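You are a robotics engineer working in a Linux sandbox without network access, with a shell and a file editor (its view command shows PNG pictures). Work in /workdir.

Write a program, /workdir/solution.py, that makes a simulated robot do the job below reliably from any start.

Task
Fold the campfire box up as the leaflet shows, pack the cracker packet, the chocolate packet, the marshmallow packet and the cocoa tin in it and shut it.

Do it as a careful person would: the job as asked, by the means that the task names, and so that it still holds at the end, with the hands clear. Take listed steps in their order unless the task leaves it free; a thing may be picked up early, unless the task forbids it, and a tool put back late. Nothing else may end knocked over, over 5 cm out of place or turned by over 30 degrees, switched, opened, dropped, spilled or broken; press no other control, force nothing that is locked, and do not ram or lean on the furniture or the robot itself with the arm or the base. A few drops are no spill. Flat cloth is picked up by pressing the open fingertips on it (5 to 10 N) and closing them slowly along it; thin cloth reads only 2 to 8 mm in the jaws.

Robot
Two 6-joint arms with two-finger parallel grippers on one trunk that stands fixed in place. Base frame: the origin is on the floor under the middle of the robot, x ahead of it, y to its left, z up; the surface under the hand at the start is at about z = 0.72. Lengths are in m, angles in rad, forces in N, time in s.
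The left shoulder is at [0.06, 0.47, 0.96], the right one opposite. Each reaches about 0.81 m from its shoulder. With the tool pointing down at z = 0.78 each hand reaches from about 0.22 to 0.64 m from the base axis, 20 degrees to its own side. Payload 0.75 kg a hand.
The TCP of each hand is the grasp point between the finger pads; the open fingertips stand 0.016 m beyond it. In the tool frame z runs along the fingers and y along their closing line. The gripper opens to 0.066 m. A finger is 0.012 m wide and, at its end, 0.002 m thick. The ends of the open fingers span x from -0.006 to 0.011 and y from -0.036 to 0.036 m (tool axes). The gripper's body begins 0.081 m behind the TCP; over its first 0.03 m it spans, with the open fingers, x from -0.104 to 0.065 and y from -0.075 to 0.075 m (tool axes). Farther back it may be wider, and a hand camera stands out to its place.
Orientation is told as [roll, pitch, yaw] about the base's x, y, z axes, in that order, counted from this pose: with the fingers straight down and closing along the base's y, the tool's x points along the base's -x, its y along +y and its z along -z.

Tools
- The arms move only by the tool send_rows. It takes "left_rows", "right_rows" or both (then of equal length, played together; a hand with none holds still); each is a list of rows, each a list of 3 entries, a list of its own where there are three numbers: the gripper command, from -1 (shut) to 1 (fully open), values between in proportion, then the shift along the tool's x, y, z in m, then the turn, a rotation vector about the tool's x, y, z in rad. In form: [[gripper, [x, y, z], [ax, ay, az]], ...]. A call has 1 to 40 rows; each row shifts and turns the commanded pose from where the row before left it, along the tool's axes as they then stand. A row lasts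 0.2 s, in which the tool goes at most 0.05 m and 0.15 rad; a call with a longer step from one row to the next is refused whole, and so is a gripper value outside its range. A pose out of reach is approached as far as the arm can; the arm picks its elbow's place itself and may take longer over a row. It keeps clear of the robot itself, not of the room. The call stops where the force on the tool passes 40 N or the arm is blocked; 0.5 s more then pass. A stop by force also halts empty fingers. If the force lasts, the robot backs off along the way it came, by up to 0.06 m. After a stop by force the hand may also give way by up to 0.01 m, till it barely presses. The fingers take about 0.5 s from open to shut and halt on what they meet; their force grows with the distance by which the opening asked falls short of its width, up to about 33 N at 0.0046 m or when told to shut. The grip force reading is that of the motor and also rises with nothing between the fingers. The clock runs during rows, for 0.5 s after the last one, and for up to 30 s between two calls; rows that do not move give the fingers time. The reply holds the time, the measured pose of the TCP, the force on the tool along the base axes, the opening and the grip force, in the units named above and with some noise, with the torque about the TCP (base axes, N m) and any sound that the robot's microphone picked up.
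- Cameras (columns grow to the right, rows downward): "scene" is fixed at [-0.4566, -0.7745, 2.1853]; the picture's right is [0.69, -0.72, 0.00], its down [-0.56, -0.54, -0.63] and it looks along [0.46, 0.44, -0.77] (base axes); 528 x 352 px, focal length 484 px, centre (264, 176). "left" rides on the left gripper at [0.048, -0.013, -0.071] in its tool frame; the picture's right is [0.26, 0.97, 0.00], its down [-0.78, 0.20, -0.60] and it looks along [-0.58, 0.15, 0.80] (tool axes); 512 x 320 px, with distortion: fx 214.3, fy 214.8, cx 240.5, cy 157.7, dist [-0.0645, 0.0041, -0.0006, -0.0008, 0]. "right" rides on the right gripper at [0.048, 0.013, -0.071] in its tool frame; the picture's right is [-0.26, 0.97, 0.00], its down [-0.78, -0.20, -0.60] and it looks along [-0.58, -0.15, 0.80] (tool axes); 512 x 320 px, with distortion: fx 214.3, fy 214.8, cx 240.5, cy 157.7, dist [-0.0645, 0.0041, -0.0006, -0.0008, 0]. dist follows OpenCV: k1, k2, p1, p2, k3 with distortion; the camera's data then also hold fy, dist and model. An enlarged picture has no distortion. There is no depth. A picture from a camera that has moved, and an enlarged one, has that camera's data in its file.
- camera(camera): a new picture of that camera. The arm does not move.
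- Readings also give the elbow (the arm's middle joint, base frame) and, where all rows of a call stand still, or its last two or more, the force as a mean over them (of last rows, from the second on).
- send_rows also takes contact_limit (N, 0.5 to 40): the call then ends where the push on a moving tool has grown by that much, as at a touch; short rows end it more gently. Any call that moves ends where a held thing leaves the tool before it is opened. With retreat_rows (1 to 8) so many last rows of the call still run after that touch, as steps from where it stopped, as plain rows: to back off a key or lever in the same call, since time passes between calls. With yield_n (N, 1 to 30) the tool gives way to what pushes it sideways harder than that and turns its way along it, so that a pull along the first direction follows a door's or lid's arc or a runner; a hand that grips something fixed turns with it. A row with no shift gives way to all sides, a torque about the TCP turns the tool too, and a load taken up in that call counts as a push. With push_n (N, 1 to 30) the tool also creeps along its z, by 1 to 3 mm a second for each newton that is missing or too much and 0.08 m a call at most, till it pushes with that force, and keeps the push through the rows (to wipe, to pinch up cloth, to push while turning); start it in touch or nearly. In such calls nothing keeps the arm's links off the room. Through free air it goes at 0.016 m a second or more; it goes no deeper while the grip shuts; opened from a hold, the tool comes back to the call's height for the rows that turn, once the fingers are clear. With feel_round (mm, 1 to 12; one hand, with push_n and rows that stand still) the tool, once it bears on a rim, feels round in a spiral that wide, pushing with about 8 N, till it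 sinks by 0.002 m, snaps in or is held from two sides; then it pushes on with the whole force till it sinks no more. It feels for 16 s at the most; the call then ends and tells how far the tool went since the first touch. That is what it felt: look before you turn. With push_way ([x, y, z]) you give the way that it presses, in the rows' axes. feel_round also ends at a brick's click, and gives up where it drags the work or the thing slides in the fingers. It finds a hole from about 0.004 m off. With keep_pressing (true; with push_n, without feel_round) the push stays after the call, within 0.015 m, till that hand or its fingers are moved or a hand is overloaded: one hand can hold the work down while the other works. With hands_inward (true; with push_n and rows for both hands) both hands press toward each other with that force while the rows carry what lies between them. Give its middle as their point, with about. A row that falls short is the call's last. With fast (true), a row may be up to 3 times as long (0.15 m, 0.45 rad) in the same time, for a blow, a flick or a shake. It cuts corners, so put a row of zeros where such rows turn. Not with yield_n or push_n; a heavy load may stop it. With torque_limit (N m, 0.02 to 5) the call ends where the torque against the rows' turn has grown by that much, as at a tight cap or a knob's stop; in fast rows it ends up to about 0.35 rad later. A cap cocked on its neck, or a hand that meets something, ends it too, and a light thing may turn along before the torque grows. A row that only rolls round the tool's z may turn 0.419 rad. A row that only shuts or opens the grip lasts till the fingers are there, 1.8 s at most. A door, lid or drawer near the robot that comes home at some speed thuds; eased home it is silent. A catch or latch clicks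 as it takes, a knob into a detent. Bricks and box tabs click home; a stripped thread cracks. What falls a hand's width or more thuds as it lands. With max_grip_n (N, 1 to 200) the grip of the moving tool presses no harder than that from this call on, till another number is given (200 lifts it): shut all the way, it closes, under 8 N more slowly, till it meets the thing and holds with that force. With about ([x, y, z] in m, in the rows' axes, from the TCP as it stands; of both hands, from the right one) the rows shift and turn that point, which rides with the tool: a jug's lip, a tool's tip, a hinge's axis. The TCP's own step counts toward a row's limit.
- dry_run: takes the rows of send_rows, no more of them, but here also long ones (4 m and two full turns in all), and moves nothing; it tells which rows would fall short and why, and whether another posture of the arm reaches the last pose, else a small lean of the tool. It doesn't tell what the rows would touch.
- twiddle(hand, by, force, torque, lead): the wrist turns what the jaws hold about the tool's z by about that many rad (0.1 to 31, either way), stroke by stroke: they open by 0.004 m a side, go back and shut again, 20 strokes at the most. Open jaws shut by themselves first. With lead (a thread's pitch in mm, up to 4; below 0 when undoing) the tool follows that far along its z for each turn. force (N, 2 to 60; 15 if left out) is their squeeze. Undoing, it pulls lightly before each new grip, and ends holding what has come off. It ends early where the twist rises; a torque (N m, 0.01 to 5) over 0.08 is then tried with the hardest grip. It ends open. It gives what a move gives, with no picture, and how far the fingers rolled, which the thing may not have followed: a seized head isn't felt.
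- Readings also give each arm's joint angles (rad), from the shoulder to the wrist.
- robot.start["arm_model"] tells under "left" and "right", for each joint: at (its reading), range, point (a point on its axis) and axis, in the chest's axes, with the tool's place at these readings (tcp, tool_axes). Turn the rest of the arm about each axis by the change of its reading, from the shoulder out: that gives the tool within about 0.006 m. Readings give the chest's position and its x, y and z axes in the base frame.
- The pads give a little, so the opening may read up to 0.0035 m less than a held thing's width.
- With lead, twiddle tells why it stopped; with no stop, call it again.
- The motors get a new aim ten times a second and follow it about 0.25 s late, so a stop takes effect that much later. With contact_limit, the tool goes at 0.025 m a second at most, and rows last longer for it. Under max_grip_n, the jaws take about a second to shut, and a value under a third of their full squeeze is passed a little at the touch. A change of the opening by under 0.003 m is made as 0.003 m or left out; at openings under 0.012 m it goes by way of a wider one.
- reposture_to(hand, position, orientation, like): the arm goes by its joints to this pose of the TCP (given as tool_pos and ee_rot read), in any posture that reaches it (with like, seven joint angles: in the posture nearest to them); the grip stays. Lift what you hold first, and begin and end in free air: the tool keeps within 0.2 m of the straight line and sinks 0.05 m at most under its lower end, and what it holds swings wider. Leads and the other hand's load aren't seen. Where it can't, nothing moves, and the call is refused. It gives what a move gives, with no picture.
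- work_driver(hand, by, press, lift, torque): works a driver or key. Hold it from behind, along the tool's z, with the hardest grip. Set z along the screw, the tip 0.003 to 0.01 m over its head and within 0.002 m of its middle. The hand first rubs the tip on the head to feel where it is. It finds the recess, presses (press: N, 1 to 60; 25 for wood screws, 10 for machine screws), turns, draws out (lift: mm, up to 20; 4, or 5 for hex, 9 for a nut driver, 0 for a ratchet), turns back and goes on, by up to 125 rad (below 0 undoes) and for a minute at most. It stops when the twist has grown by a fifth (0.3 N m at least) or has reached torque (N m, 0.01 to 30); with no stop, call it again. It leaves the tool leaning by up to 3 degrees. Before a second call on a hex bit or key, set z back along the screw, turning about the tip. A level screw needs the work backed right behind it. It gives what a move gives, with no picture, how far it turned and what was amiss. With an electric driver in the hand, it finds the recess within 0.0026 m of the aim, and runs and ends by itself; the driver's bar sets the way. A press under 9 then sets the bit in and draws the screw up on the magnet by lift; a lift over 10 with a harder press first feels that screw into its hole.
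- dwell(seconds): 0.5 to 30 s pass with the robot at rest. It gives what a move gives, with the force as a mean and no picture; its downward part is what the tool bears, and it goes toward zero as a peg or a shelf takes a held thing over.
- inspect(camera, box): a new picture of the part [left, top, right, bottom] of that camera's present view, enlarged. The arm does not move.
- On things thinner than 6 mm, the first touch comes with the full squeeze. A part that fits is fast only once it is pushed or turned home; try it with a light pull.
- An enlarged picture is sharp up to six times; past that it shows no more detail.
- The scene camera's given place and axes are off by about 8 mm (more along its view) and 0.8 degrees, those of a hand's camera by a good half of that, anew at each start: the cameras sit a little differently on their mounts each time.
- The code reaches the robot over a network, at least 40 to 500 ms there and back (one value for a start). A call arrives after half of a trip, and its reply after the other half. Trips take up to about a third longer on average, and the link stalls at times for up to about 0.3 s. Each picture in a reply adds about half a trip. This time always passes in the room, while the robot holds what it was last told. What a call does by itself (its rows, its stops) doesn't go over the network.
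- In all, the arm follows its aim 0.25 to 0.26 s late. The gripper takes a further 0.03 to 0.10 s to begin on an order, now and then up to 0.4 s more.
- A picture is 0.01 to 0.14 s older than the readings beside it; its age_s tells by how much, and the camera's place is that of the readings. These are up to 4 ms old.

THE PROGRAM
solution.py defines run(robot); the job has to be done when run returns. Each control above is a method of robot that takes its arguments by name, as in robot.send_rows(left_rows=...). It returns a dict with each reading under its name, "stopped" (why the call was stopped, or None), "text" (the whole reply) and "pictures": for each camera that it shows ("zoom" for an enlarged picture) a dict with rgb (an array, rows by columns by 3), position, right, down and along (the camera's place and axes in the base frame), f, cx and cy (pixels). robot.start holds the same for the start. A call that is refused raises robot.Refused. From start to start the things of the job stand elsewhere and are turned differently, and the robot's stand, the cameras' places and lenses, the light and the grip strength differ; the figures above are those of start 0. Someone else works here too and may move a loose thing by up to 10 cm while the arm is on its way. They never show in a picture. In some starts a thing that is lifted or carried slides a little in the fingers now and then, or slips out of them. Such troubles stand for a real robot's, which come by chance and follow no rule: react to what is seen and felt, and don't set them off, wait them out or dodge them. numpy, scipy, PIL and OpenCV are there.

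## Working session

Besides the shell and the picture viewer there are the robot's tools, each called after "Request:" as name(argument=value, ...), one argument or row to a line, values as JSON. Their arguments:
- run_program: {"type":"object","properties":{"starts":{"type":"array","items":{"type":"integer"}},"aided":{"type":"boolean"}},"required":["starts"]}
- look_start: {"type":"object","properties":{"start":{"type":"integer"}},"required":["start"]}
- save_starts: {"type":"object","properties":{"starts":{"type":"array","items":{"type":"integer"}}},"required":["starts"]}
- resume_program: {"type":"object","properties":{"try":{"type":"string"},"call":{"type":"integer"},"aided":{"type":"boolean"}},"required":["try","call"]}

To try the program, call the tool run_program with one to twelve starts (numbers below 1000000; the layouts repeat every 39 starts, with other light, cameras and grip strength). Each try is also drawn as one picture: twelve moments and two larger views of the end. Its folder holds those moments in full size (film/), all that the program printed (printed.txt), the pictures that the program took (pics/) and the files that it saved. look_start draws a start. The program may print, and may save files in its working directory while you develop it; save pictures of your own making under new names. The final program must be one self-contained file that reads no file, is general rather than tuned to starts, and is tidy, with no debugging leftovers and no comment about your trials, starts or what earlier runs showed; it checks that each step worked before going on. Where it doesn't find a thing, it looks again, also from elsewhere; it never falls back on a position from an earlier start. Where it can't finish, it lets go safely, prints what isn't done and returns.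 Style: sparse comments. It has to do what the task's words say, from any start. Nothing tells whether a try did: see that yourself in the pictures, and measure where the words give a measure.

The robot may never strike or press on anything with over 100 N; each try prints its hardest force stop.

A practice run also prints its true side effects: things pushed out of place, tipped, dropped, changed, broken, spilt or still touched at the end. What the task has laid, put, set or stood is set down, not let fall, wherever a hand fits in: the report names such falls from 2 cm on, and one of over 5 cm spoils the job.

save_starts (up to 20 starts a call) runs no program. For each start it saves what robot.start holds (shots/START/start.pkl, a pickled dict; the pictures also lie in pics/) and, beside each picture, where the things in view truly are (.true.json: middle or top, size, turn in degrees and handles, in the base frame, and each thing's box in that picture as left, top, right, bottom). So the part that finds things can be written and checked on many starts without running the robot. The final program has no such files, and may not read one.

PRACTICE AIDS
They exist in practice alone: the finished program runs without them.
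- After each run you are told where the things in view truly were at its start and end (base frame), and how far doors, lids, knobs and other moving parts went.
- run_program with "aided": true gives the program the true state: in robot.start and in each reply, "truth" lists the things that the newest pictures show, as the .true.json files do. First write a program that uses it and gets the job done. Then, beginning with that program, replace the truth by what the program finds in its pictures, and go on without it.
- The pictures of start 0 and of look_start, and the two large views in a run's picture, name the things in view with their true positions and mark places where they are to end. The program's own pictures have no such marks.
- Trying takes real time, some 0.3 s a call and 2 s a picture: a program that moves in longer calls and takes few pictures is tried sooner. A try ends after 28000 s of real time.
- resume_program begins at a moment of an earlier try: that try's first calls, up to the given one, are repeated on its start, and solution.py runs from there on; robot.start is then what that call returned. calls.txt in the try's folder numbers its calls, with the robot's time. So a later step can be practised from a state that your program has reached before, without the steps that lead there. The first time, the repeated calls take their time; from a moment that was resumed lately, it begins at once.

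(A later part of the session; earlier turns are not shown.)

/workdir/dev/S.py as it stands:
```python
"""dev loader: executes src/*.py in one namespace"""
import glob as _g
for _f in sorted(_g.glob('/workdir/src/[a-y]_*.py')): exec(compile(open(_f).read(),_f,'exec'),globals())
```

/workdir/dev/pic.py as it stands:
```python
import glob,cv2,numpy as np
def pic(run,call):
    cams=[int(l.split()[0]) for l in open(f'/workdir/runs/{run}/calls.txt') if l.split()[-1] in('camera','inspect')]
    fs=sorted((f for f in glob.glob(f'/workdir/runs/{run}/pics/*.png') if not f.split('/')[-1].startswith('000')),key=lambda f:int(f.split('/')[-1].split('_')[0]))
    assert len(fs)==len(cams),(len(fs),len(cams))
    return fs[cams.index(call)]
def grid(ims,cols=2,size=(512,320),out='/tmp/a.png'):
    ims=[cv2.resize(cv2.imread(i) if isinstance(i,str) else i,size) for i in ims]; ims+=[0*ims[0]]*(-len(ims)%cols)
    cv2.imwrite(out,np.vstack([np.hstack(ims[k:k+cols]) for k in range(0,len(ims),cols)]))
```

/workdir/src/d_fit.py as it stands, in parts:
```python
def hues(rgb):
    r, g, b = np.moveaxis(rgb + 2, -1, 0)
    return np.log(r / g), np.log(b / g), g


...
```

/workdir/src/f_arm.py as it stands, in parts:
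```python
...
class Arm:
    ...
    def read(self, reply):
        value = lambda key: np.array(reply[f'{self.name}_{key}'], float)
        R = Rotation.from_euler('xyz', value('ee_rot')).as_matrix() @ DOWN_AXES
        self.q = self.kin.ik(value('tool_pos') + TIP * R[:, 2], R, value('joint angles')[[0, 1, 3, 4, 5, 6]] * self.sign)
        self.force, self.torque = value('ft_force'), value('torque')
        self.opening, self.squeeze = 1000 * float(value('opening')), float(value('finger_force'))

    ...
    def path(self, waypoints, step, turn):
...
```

View /tmp/a.png

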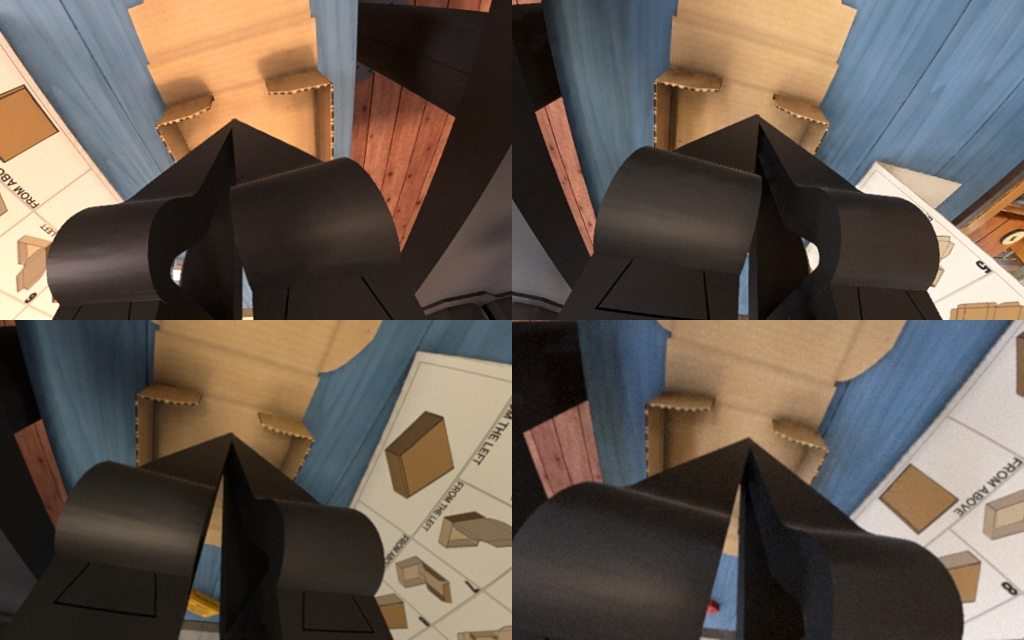

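```bash
cd /workdir; python - <<'E'
import sys,re; sys.path.insert(0,'dev')
from pic import *
from S import *
def ov(s,n=0):
    L=open(f'runs/081_start{s}/out.txt').read(); return pic(f'081_start{s}',int(re.findall(r'#(\d+) \d+ travel:overlook',L)[n])+1)
for s,n,pts in ((9,0,[(338,60),(345,110),(130,70),(60,40),(240,40),(250,100),(300,120)]),(3,0,[(130,40),(350,60),(240,40)]),(6,1,[(120,50),(340,70),(240,40)])):
    im=cv2.GaussianBlur(cv2.imread(ov(s,n))[...,::-1].astype('f4'),(0,0),1.5)
    print(s,[(im[y,x].round().astype(int).tolist(),np.round(hues(im[y,x])[:2],2).tolist()) for x,y in pts])
E
sed -n '/CHECKPOINT tuck_ears/,$p' runs/081_start7/out.txt | sed -E 's/ e\[[^]]*\]//g; s/ T[-0-9.]+//; s/ (lbe|rbe|ls|rs)=[-0-9]+//g' | awk '/^#[0-9]+ [0-9]+ travel:hold/{f=1} f' | cut -c1-130 | head -64
```

```text
9 [([131, 139, 149], [-0.05999999865889549, 0.05999999865889549]), ([132, 135, 139], [-0.019999999552965164, 0.029999999329447746]), ([124, 134, 146], [-0.07999999821186066, 0.09000000357627869]), ([132, 142, 153], [-0.07000000029802322, 0.07999999821186066]), ([240, 170, 111], [0.3400000035762787, -0.41999998688697815]), ([251, 176, 111], [0.3499999940395355, -0.44999998807907104]), ([229, 156, 95], [0.3799999952316284, -0.47999998927116394])]
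3 [([72, 88, 106], [-0.20000000298023224, 0.18000000715255737]), ([117, 141, 165], [-0.18000000715255737, 0.15000000596046448]), ([208, 163, 114], [0.23999999463558197, -0.3499999940395355])]
6 [([37, 45, 52], [-0.1899999976158142, 0.12999999523162842]), ([80, 101, 112], [-0.2199999988079071, 0.10999999940395355]), ([181, 139, 90], [0.25999999046325684, -0.4300000071525574])]
#541 1228 travel:hold l[1 34 13] F[-5 4 5] o0 lfe=82 rfe=89 b[-3 1 -1]  
#542 1230 hold l[2 34 6] F[-9 12 30] o0 lfe=82 rfe=89 b[-2 -0 -1]  
#543 1235 travel:roll_in r A[69.8 48.7 -43.6] B[117.7 3.2] o66.0 S0 F[2 4 3] iw=10 lfe=82 rfe=89 b[-2 -1 -1]  
  VIEW 544 right ok n51 0.96 top=9 lfe=90 rfe=87 | iw=10 lfe=82 rfe=89 b[-6 -2 -0]
#545 1236 trace r A[69.4 49.3 -43.9] B[117.0 3.6] o66.0 S0 F[2 6 4] iw=10 lfe=82 rfe=89 b[-5 -2 -0]  
#546 1237 trace r A[61.0 49.8 -43.9] B[108.6 4.1] o66.0 S0 F[2 5 2] iw=10 lfe=82 rfe=89 b[-5 -2 -0]  
#547 1238 trace r A[51.5 49.2 -43.8] B[99.2 3.5] o66.0 S0 F[4 6 3] iw=10 lfe=82 rfe=89 b[-5 -2 -0]  
#548 1239 trace r A[40.1 56.8 -43.9] B[87.6 11.1] o66.0 S0 F[1 -0 -5] fw=5 iw=14 lfe=82 rfe=89 wt=3 b[-5 -2 -0]  
#549 1241 trace r A[32.1 74.2 -43.9] B[79.7 28.4] o66.0 S0 F[1 -3 -7] fw=12 iw=18 lfe=82 rfe=89 wt=7 b[-5 -2 -0]  
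#550 1242 trace r A[23.4 92.3 -43.7] B[71.1 46.6] o66.0 S0 F[1 -1 -7] fw=25 iw=18 lfe=83 rfe=89 wt=7 b[-5 -2 -0]  
#551 1243 trace r A[10.8 107.8 -43.5] B[58.7 62.4] o66.0 S0 F[1 -1 -7] fw=39 iw=18 lfe=84 rfe=89 wt=7 b[-5 -2 -0]  
#552 1244 trace r A[-8.7 121.8 -43.9] B[38.9 76.1] o66.0 S0 F[2 1 -6] fw=56 iw=18 lfe=86 rfe=89 wt=7 b[-5 -2 -0]  
#553 1246 trace r A[-25.7 129.3 -43.7] B[22.0 83.7] o66.0 S0 F[6 7 2] fw=68 iw=18 lfe=87 rfe=89 wt=7 b[-5 -2 -0]  
#554 1247 trace r A[-43.8 132.5 -43.9] B[3.8 86.7] o66.0 S0 F[5 6 3] fw=80 iw=18 lfe=89 rfe=89 wt=7 b[-5 -2 -0]  
#555 1251 roll_in r A[112.0 56.6 -43.0] B[131.0 38.9] o26.0 S0 F[2 6 4] fw=38 iw=12 lfe=83 rfe=89 wt=1 b[-5 -3 -0]  
#556 1252 trace r A[77.9 47.7 -42.8] B[92.6 34.1] o20.0 S0 F[3 6 4] fw=38 iw=12 lfe=83 rfe=89 wt=1 b[-5 -3 -0]  
#557 1254 trace r A[62.0 65.6 -42.8] B[76.6 52.0] o20.0 S0 F[0 -1 -5] fw=46 iw=12 lfe=84 rfe=89 wt=1 b[-4 -3 -0]  
#558 1255 trace r A[44.2 77.2 -43.0] B[58.7 63.7] o19.8 S0 F[1 0 -6] fw=58 iw=12 lfe=86 rfe=89 wt=2 b[-4 -3 -0]  
#559 1256 trace r A[23.9 86.1 -42.6] B[38.5 72.7] o19.8 S0 F[1 1 -6] fw=72 iw=13 lfe=87 rfe=89 wt=3 b[-4 -3 -0]  
#560 1258 trace r A[-0.6 92.8 -40.0] B[14.6 80.1] o19.8 S0 F[5 5 2] fw=86 iw=15 lfe=89 rfe=89 wt=4 b[-4 -3 -0]  
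#561 1259 trace r A[-14.2 90.5 -35.0] B[14.3 70.6] o34.8 S0 F[7 6 5] fw=90 iw=20 lfe=90 rfe=90 wt=9 b[-4 -3 -0]  
#562 1260 trace r A[-28.5 84.1 -30.4] B[12.9 59.8] o48.0 S1 F[6 5 4] fw=90 iw=31 lfe=90 rfe=90 wt=19 b[-4 -3 -0]  
#563 1261 trace r A[-35.8 75.2 -25.6] B[11.6 52.6] o52.5 S1 F[4 4 5] fw=90 iw=34 lfe=91 rfe=90 wt=31 b[-4 -3 -0]  
#564 1262 trace r A[-40.0 65.2 -20.9] B[12.3 45.2] o56.0 S1 F[3 4 6] fw=90 iw=34 lfe=91 rfe=90 wt=45 b[-4 -3 -0]  
#565 1263 trace r A[-38.0 52.8 -15.7] B[13.5 38.4] o53.5 S1 F[4 4 5] fw=86 iw=34 lfe=89 rfe=89 wt=64 b[-4 -3 -0]  
#566 1264 trace r A[-35.1 46.0 -10.8] B[9.1 37.6] o45.0 S1 F[5 3 4] fw=84 iw=35 lfe=89 rfe=89 wt=75 b[-4 -3 -0]  
#567 1265 trace r A[-32.1 38.2 -5.8] B[5.2 34.4] o37.5 S1 F[6 4 6] fw=90 iw=35 lfe=92 rfe=90 wt=84 b[-4 -3 -0]  
#568 1266 seat_tabs r A[-33.3 34.1 -0.1] B[3.9 34.0] o37.2 S1 F[8 8 3] fw=90 iw=34 lfe=93 rfe=90 wt=90 b[-4 -3 -0]  
#569 grip A[-31.5 34.1] B[3.3 34.3] o34.8 S5 Fz7 fw=90 iw=33 lfe=93 rfe=90 wt=92 b[-4 -3 -0]  
#570 1268 seat_tabs r A[-28.4 28.4 -0.2] B[3.9 28.4] o32.3 S3 F[1 1 10] fw=90 iw=37 lfe=92 rfe=90 wt=98 b[-4 -3 -0]  
#571 grip A[-22.2 26.4] B[4.0 26.6] o26.2 S4 Fz-1 fw=90 iw=47 lfe=91 rfe=90 wt=98 b[-4 -3 -0] ERR stopped in row 1 (right hand): t
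#572 1271 seat_tabs r A[-23.3 23.8 -0.4] B[3.2 23.6] o26.5 S5 F[1 -1 9] fw=90 iw=50 lfe=90 rfe=90 wt=98 b[-3 -3 -0]  
#573 grip A[-22.9 23.6] B[3.1 23.4] o26.0 S8 Fz7 fw=90 iw=51 lfe=90 rfe=90 wt=98 b[-3 -2 -0]  
#574 1273 seat_tabs r A[-22.2 20.1 -0.8] B[1.3 19.8] o23.5 S5 F[9 7 11] fw=90 iw=58 lfe=90 rfe=90 wt=98 b[-2 -1 -0]  
#575 grip A[-25.3 15.9] B[-2.1 15.5] o23.2 S3 Fz0 fw=89 iw=62 lfe=90 rfe=90 wt=97 b[-3 3 -0] ERR stopped in row 1 (right hand): th
#576 1276 seat_tabs r A[-25.9 13.6 -1.2] B[-1.9 13.1] o24.0 S4 F[-3 -4 9] fw=89 iw=62 lfe=90 rfe=90 wt=97 b[-3 3 -0]  
#577 grip A[-25.0 13.6] B[-2.5 13.1] o22.5 S20 Fz9 fw=89 iw=65 lfe=90 rfe=90 wt=95 b[-3 3 -0]  
#578 1279 seat_tabs r A[-22.5 20.0 -0.4] B[-3.0 19.8] o19.5 S18 F[2 0 -7] bw=2 fw=89 iw=79 lfe=90 rfe=90 wt=86 b[-2 3 1 t2]  
#579 1280 seat_tabs r A[-19.1 29.7 -0.6] B[-3.3 29.5] o15.8 S22 F[-7 -10 -10] bw=6 fw=89 iw=92 lfe=90 rfe=90 wt=77 b[-1 3 1 t5]  
#580 1281 seat_tabs r A[-16.5 38.5 -0.5] B[-3.5 38.4] o13.0 S16 F[-15 -16 -14] bw=9 fw=89 iw=104 lfe=90 rfe=90 wt=71 b[-0 2 -0 t9]
#581 1282 seat_tabs r A[-15.0 38.8 -0.0] B[-2.3 38.7] o12.7 S16 F[-23 -25 -20] bw=9 fw=89 iw=104 lfe=90 rfe=90 wt=71 b[-2 -0 -0 t9
#582 1284 seat_tabs r A[-13.1 40.4 -0.2] B[-1.3 40.4] o11.8 S13 F[1 -1 -4] bw=9 fw=90 iw=107 lfe=90 rfe=90 wt=70 b[-3 -1 -1 t9]  
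#583 1286 seat_tabs r A[-27.3 96.2 -1.1] B[6.5 95.6] o33.8 S0 F[-1 -1 -5] fw=90 iw=106 lfe=90 rfe=90 wt=70 b[-3 -1 -1]  
#584 1288 lift_off l[12 21 63] F[4 -5 -6] o0 fw=90 iw=106 lfe=90 rfe=90 wt=70 b[-3 -1 -1]  
#585 1293 travel:park l[-334 199 246] F[1 -5 -0] o0 fw=90 iw=106 lfe=90 rfe=90 wt=70 b[-3 -1 -1]  
#587 1295 travel:park l[-340 203 231] F[-0 -0 4] o0 fw=90 iw=106 lfe=90 rfe=90 wt=70 b[-3 -1 -1]  
#588 1296 travel:overlook r[4 -77 131] F[2 2 -4] o34 fw=90 iw=106 lfe=90 rfe=90 wt=70 b[-3 -1 -1]  
#590 1303 travel:overlook r[-1 -126 170] F[6 5 -2] o0 fw=90 iw=106 lfe=90 rfe=90 wt=70 b[-3 -1 -1]  
NOTE vacant front 10 0
#592 1306 travel:latch r[3 -81 68] F[-3 -3 1] o0 fw=90 iw=106 lfe=90 rfe=90 wt=70 b[-3 -1 -1]  
  VIEW 593 right ok n75 1.00 front=90 top=82 inner=98 lfe=90 rfe=87 | fw=90 iw=106 lfe=90 rfe=90 wt=70 b[-5 -1 -1]
#594 1307 trace r[2 -80 65] F[2 1 2] o0 fw=90 iw=106 lfe=90 rfe=90 wt=70 b[-5 -1 -1]  
#595 1308 trace r[-1 -83 58] F[2 2 2] o0 fw=90 iw=106 lfe=90 rfe=90 wt=70 b[-5 -1 -1]  
#596 1309 latch r[3 -80 57] F[-0 1 6] o0 fw=90 iw=106 lfe=90 rfe=90 wt=70 b[-3 2 -1]  
#597 1310 latch r[3 -80 57] F[-4 -5 14] o0 fw=90 iw=106 lfe=90 rfe=90 wt=71 b[-3 2 -1]  
#598 1311 latch r[3 -80 57] F[-3 -3 21] o0 fw=90 iw=106 lfe=90 rfe=90 wt=71 b[-3 2 -1]  
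#599 1312 latch r[3 -80 57] F[-2 -3 31] o0 fw=90 iw=105 lfe=90 rfe=90 wt=71 b[-3 2 -1]  
#600 1315 lift_off r[4 -79 78] F[1 1 -4] o0 fw=90 iw=106 lfe=90 rfe=90 wt=70 b[-2 2 0]  
#601 1317 travel:overlook r[2 -128 169] F[8 8 -1] o0 fw=90 iw=106 lfe=90 rfe=90 wt=70 b[-2 2 0]  
NOTE vacant front 435 0
#603 1319 travel:latch r[1 -82 67] F[-5 -6 2] o0 fw=90 iw=106 lfe=90 rfe=90 wt=70 b[-2 2 0]  
  VIEW 604 right ok n73 1.00 front=90 top=82 inner=98 lfe=90 rfe=87 | fw=90 iw=106 lfe=90 rfe=90 wt=70 b[-5 -1 -0]
#605 1320 trace r[1 -82 64] F[-7 -9 1] o0 fw=90 iw=106 lfe=90 rfe=90 wt=70 b[-5 -1 -0]  
#606 1321 trace r[-0 -83 59] F[1 1 3] o0 fw=90 iw=106 lfe=90 rfe=90 wt=70 b[-5 -1 -0]  
```

```bash
cd /workdir; for s in 7 5 6 1 3 27; do echo "== $s clamp $(grep -m1 ' clamp ' runs/081_start$s/out.txt | grep -oE ' S[0-9]+')"; grep -E "^#" runs/081_start$s/out.txt | python -c "
import sys,re
L=sys.stdin.readlines(); o=''
for i,l in enumerate(L):
    if ' seat_tabs ' in l or ' grip ' in l and ' seat_tabs ' in L[i-1] or ' latch ' in l and (' latch ' not in L[i+1] or 'click' in l):
        a=dict(re.findall(r'(\w+)=(-?\d+)',l)); g=re.search(r' o([\d.]+) S(\d+)',l); z=re.search(r'B\[\S+ ([-\d.]+)',l); t=re.search(r' t(\d+)\]',l)
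        if ' latch ' in l: o+=' L%s/%s%s'%(a.get('wt'),a.get('iw'),'c' if 'click' in l else '')
        elif float(z[1])>70: o+=' END %s/%s/%s'%(a.get('fw'),a.get('wt'),a.get('iw'))
        elif ' grip ' in l and ' grip ' in L[i+2] : o+=' %s/%s'%(a.get('wt'),a.get('iw'))
        elif ' grip ' in l or ' grip ' not in L[i+1]: o+=' z%.0f,o%.0f,S%s:%s/%s%s%s'%(float(z[1]),float(g[1]),g[2],a.get('wt'),a.get('iw'),'t'+t[1] if t else '','!' if 'ERR' in l else '')
    if ' travel:roll_in ' in l: o+='\n '
print(o)" | cut -c1-330; done
```

```text
== 7 clamp  S22

  92/33 98/47 98/51 97/62 z13,o22,S20:95/65 z20,o20,S18:86/79t2 z30,o16,S22:77/92t5 z38,o13,S16:71/104t9 z39,o13,S16:71/104t9 z40,o12,S13:70/107t9 END 90/70/106 L71/105 L70/106 L71/105 L71/104 L72/102 L71/102 L73/99 L74/97 L53/67
  65/72 71/80 76/83 78/84 z12,o15,S21:71/100 z11,o8,S22:70/110 z11,o8,S22:70/110 z11,o8,S22:71/110 z11,o8,S22:71/109 z11,o8,S22:73/108 z11,o8,S22:74/106 END 90/76/103 L82/98c L90/89
== 5 clamp  S33

  76/58 87/62 92/65 95/64 z16,o8,S30:72/109 z19,o8,S31:71/109t1 z17,o8,S31:73/108 z16,o8,S30:73/107 z16,o8,S30:73/107 z16,o8,S31:74/107 z18,o8,S30:73/107t1 END 90/74/105 L80/99c L90/90
== 6 clamp  S27

  90/38 98/48 98/57 98/59 z14,o24,S24:97/62 z14,o22,S24:93/67 z14,o18,S20:81/85 z16,o9,S14:70/110 z16,o9,S15:71/109 z14,o9,S15:79/101 z14,o9,S15:80/100 z11,o8,S26:80/100 z11,o8,S26:80/100 END 90/80/99 L89/90
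== 1 clamp  S33

  90/39 97/45 98/54 98/60 z17,o21,S33:96/63 z25,o17,S33:83/82t3 z34,o12,S33:72/102t6 z40,o10,S33:70/109t7 z38,o9,S34:71/109t6 z32,o9,S33:75/105t4 z23,o8,S33:79/101t1 z18,o8,S33:80/101 z23,o8,S33:80/101t1 END 90/80/99 L90/89
== 3 clamp  S27

  96/32 98/46 98/53 98/54 z16,o22,S26:96/64 z27,o18,S22:93/68t1 z36,o16,S22:85/80t4 z42,o15,S19:81/86t6 z42,o15,S18:80/87t6 z42,o14,S17:80/88t6 END 52/57/47 L66/55
  31/99 71/80 76/77 78/80 z13,o8,S22:71/109 z18,o8,S26:71/109t2 z16,o8,S25:72/108t1 z13,o8,S26:74/107 z13,o8,S25:74/107 z13,o8,S25:74/106 z17,o8,S25:74/106t1 END 90/77/102 L81/98c L89/90
== 27 clamp  S27

  17/114 18/124 28/127 30/127 z12,o8,S25:55/124 z15,o8,S25:58/121t1 z15,o8,S25:59/121t1 z12,o8,S25:59/120 z12,o8,S25:60/120 z12,o8,S25:60/120 z15,o8,S25:60/120t1 END 52/33/75 L35/87
  9/121 39/112 40/115 41/116 z13,o8,S21:57/122 z16,o8,S21:59/121t1 z16,o8,S21:59/120t1 z12,o8,S21:60/120 z12,o8,S21:60/120 z12,o8,S21:60/119 z16,o8,S21:60/120t1 END 52/34/75
  8/119 11/126 41/118 41/118 z17,o9,S26:54/124 z24,o8,S28:58/121t2 z24,o8,S27:59/121t2 z20,o8,S27:59/120t1 z17,o8,S27:60/120 z17,o8,S27:60/120 z22,o8,S27:60/120t1 END 52/33/75
  7/119 7/123 39/120 39/118 z18,o8,S27:55/124 z21,o8,S27:58/121t1 z19,o8,S27:59/120 z17,o8,S27:59/120 z17,o8,S27:59/120 z17,o8,S27:60/120 z20,o8,S27:60/120t1 END 52/33/75 L35/88
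  8/120 9/123 38/119 39/120 z17,o8,S26:57/123 z20,o8,S27:58/121t1 z20,o8,S26:59/121t1 z18,o8,S27:59/120 z16,o8,S27:60/120 z16,o8,S27:60/120 z20,o8,S27:60/120t1 END 52/33/75 L35/87
```

```bash
cd /workdir; for s in 27 5 1; do echo == $s; sed -n '/CHECKPOINT tuck_ears/,/seat_tabs/p' runs/081_start$s/out.txt | sed -E 's/ e\[[^]]*\]//g; s/ T[-0-9.]+//; s/ (lbe|rbe|ls|rs|lfe|rfe)=[-0-9]+//g; s/ o[0-9.]+ S[0-9]+//' > /tmp/x; grep -E "let_go" /tmp/x | awk 'NR%2==0' | grep -oE "(iw|wt)=[0-9]+" | tr '\n' ' '; echo; grep -B1 "let_go" /tmp/x | grep grip | grep -oE "(iw|wt)=[0-9]+" | tr '\n' ' '; echo; tail -10 /tmp/x | cut -c1-100| cut -d' ' -f5-; done; grep -h -A3 "travel:hold" runs/081_start{1,5,6,3,27}/out.txt | grep " hold " | grep -oE "F\[[^]]*\]" | tr '\n' ' '
```

```text
== 27
iw=6 iw=9 iw=12 
iw=20 wt=14 iw=24 wt=12 iw=29 wt=12 
A[23.4 87.6 -42.8] B[37.9 74.2] F[2 -0 -5] fw=70 iw=16 wt=3 b[-5 2 0]  
A[0.0 92.1 -39.9] B[15.3 79.3] F[5 -4 3] fw=84 iw=18 wt=5 b[-5 2 0]  
A[-14.7 91.4 -35.0] B[13.8 71.5] F[5 -4 4] fw=90 iw=20 wt=7 b[-5 2 0]  
A[-29.5 84.8 -30.6] B[11.9 60.3] F[5 -5 6] fw=90 iw=34 wt=15 b[-5 1 0]  
A[-37.1 74.5 -25.7] B[10.2 51.7] F[4 -4 6] fw=90 iw=46 wt=21 b[-5 1 0]  
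A[-38.9 64.6 -20.9] B[13.4 44.7] F[4 -4 5] fw=90 iw=60 wt=21 b[-5 1 0]  
A[-38.5 52.5 -15.9] B[12.9 37.9] F[4 -3 4] fw=90 iw=79 wt=21 b[-5 1 0]  
A[-35.8 44.5 -10.5] B[9.1 36.3] F[6 -4 4] fw=89 iw=93 wt=22 b[-5 1 0]  
A[-33.8 37.6 -5.5] B[3.7 34.0] F[6 -4 4] fw=89 iw=104 wt=21 b[-5 1 0]  
A[-35.6 35.8 -0.3] B[2.1 35.6] F[8 -6 3] fw=90 iw=105 wt=21 b[-5 1 0]  
== 5
iw=5 iw=10 
iw=19 wt=14 iw=26 wt=12 
A[25.5 87.2 -42.5] B[40.1 73.8] F[1 -1 -6] fw=71 iw=13 wt=3 b[0 -3 -1]  
A[-1.5 93.5 -40.3] B[13.6 80.7] F[5 4 3] fw=86 iw=15 wt=4 b[0 -3 -1]  
A[-15.6 91.9 -35.3] B[12.8 71.8] F[6 5 4] fw=90 iw=20 wt=9 b[0 -3 -1]  
A[-28.0 85.1 -30.8] B[13.2 60.5] F[6 3 5] fw=91 iw=32 wt=17 b[0 -3 -1]  
A[-35.0 75.1 -26.1] B[12.1 52.0] F[4 3 5] fw=91 iw=37 wt=28 b[0 -3 -1]  
A[-39.4 63.7 -21.1] B[12.6 43.7] F[4 3 6] fw=91 iw=37 wt=44 b[0 -3 -1]  
A[-40.1 53.9 -16.3] B[10.9 39.1] F[3 3 5] fw=90 iw=38 wt=57 b[0 -3 -1]  
A[-36.5 45.6 -11.2] B[8.2 36.8] F[4 2 5] fw=88 iw=48 wt=63 b[0 -3 -1]  
A[-32.2 37.0 -6.0] B[5.4 33.0] F[5 3 6] fw=88 iw=50 wt=75 b[0 -3 -1]  
A[-34.6 33.4 0.2] B[3.2 33.5] F[10 8 6] fw=91 iw=51 wt=76 b[0 -3 -1]  
== 1
iw=5 iw=10 
iw=19 wt=14 iw=26 wt=12 
A[23.5 86.5 -42.4] B[38.2 73.1] F[1 1 -6] fw=71 iw=13 wt=3 b[3 2 0]  
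A[0.4 94.6 -39.9] B[15.7 81.8] F[5 5 2] fw=84 iw=15 wt=4 b[3 2 0]  
A[-14.3 90.8 -35.1] B[14.1 70.8] F[5 5 5] fw=90 iw=19 wt=8 b[3 2 0]  
A[-29.6 84.7 -30.4] B[11.8 60.4] F[5 6 6] fw=90 iw=31 wt=17 b[3 2 0]  
A[-35.7 75.6 -25.8] B[11.7 52.7] F[4 5 6] fw=90 iw=37 wt=27 b[3 2 0]  
A[-39.4 65.0 -20.7] B[12.8 45.3] F[3 3 5] fw=90 iw=38 wt=41 b[3 2 0]  
A[-37.8 52.9 -15.7] B[13.6 38.5] F[5 4 5] fw=87 iw=38 wt=61 b[3 2 0]  
A[-35.2 44.7 -10.7] B[9.2 36.3] F[4 4 5] fw=84 iw=39 wt=73 b[3 2 0]  
A[-33.9 36.8 -5.6] B[3.4 33.1] F[6 4 6] fw=89 iw=40 wt=81 b[3 2 0]  
A[-35.4 33.6 -0.2] B[2.4 33.4] F[9 8 6] fw=91 iw=39 wt=85 b[3 2 0]  
F[-7 9 25] F[-6 7 27] F[-11 12 29] F[10 12 30] F[4 7 26] F[6 8 25] F[8 9 27] F[8 11 27] F[5 9 28] F[7 11 28] 
```

```bash
cd /workdir; sed -n '/CHECKPOINT fill/,/NOTE trouble/p' runs/081_start3/out.txt | sed -E 's/ e\[[^]]*\]//g; s/ T[-0-9.]+//; s/ (ls|rs|lfe|rfe|fw|iw|wt|front|top|inner)=[-0-9]+//g; s/ S[0-9]+//' | cut -c1-150 | awk 'NR<8 || NR>13' | head -34; grep -n "lbe=1[0-9][0-9]" runs/081_start3/out.txt | head -4 | cut -c1-100; sed -n '/CHECKPOINT crease_lid/,$p' runs/081_start1/out.txt | grep -E "marsh|trouble" | head -5 | cut -c1-90; grep -E "marsh" runs/081_start1/out.txt | head -3 | cut -c1-90
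```

```text
CHECKPOINT fill 1159
NOTE real 17:42:58 clock 2277
  VIEW 1160 scene ok n294 1.00 flap=52 lbe=88 lw=92 rbe=90 rw=94 | lf=52 rlw=94 b[3 2 -0]
#1161 2283 travel:steady l A[-4.4 67.5 -37.9] B[-4.4 67.5] o0.0 F[-1 2 2] lbe=89 rbe=81 b[3 2 -0]  
  VIEW 1162 left ok n65 0.98 flap=53 lbe=89 lw=92 rbe=90 rw=94 | lbe=89 rbe=81 b[3 -1 -0]
#1163 2284 trace l A[-3.6 62.6 -37.9] B[-3.6 62.6] o0.0 F[4 -5 4] lbe=89 rbe=81 b[3 -1 -0]  
#1164 2285 trace l A[-6.0 59.8 -38.2] B[-6.0 59.8] o0.0 F[-0 1 3] lbe=89 rbe=81 b[3 -1 -0]  
#1171 2303 raise_lid r A[184.5 158.0 -13.5] B[233.6 146.3] o50.4 F[-0 -1 -5] l=10 lf=47 rlw=94 b[1 1 -0]  
#1172 2307 travel:lay_lid r A[253.8 34.6 -44.6] B[253.8 34.6] o0.0 F[-1 4 3] l=10 lf=47 rlw=94 b[1 1 -0]  
#1174 2309 travel:lay_lid r A[255.0 39.1 -44.2] B[255.0 39.1] o0.0 F[-1 4 4] l=10 lf=47 llw=92 b[1 1 -0]  
#1175 2312 trace r A[198.9 9.9 -44.1] B[198.9 9.9] o0.0 F[2 5 5] l=12 lf=48 llw=92 rlw=94 b[1 1 -0]  
#1176 2313 trace r A[192.2 26.1 -43.9] B[192.2 26.1] o0.0 F[-0 -4 -6] l=15 lf=48 llw=92 rlw=94 b[1 1 -0]  
#1177 2314 trace r A[181.5 56.8 -43.8] B[181.5 56.8] o0.0 F[-1 -6 -6] l=20 lf=48 llw=92 rlw=94 b[1 1 -0]  
#1178 2316 trace r A[162.5 91.6 -43.9] B[162.5 91.6] o0.0 F[0 -0 -6] l=26 lf=48 llw=92 rlw=94 b[1 1 -0]  
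#1179 2318 trace r A[138.4 119.7 -43.7] B[138.4 119.7] o0.0 F[1 1 -6] l=33 lf=48 llw=92 rlw=94 b[1 1 -0]  
#1180 2319 trace r A[103.7 146.2 -43.9] B[103.7 146.2] o0.0 F[1 -0 -6] l=44 lf=48 llw=92 rlw=94 b[1 1 -0]  
#1181 2321 trace r A[64.7 170.4 -43.7] B[64.7 170.4] o0.0 F[1 -0 -4] l=60 lf=48 llw=92 rlw=94 b[1 1 -0]  
#1182 2323 trace r A[35.6 152.8 -43.8] B[53.5 135.7] o24.8 F[4 5 3] l=72 lf=48 llw=92 rlw=94 b[1 1 -0]  
#1183 2324 trace r A[18.5 130.2 -43.8] B[54.5 95.7] o49.9 F[6 4 3] bw=24 l=82 lf=48 llw=92 rlw=94 b[1 1 -0]  
#1184 2326 trace r A[12.5 111.5 -44.0] B[59.5 66.1] o65.3 F[11 5 6] bw=29 l=83 lbe=113 llw=93 rlw=94 b[1 1 -0]  
#1185 2327 trace r A[-9.0 110.2 -44.4] B[37.8 64.4] o65.5 F[7 0 5] bw=41 l=82 lbe=133 llw=107 rlw=103 b[1 1 -0]  
#1186 2328 trace r A[-26.9 105.2 -44.4] B[20.1 59.2] o65.8 F[7 3 4] bw=48 l=85 lbe=139 llw=118 rlw=114 b[2 1 -0]  
#1187 2329 trace r A[-33.2 100.4 -44.2] B[14.0 54.5] o65.8 F[10 4 9] bw=50 l=97 lf=48 llw=119 rlw=115 b[2 1 -0]  
#1188 2330 trace r A[-38.8 98.3 -44.5] B[7.9 52.4] o65.5 F[16 9 17] bw=54 l=106 lbe=158 lf=48 llw=131 b[2 1 -0]  
#1189 2331 trace r A[-41.9 98.7 -45.3] B[3.7 52.7] o64.9 F[21 14 28] bw=55 l=105 lbe=158 lf=48 llw=131 b[-2 -3 -0]  
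#1190 2332 trace r A[-42.9 95.1 -45.0] B[3.7 48.4] o66.0 F[-3 -4 -3] bw=34 l=100 lbe=154 llw=109 rlw=103 b[-3 -24 -0] ERR stopped in row 2 (right hand
NOTE trouble shut Stopped('stopped in row 2 (right hand): the force on the tool passed its limit at 40 N (the readings are from after the stop); the c
518:#517 1108 tuck r[-79 45 34] e[-2.9 0.9 0.4] F[14 13 6] o0 lbe=172 lfe=94 ls=89 rfe=88 rs=90 b[-1
1202:#1184 2326 trace r A[12.5 111.5 -44.0] B[59.5 66.1] o65.3 S0 F[11 5 6] T-0.30 bw=29 fw=90 iw=86
1203:#1185 2327 trace r A[-9.0 110.2 -44.4] B[37.8 64.4] o65.5 S0 F[7 0 5] T-0.25 bw=41 fw=90 iw=86 
1204:#1186 2328 trace r A[-26.9 105.2 -44.4] B[20.1 59.2] o65.8 S0 F[7 3 4] T-0.23 bw=48 fw=90 iw=86
NOTE trouble fill Failed('no pose within reach')
NOTE trouble fill Failed('no pose within reach')
NOTE trouble fill Failed('no pose within reach')
  VIEW 20 left ok n67 0.99 marshmallow packet err[-0 -1 -1] |  b[2 2 -0]
  VIEW 33 right ok n22 0.85 marshmallow packet err[182 -648 -67] |  b[4 3 0]
```

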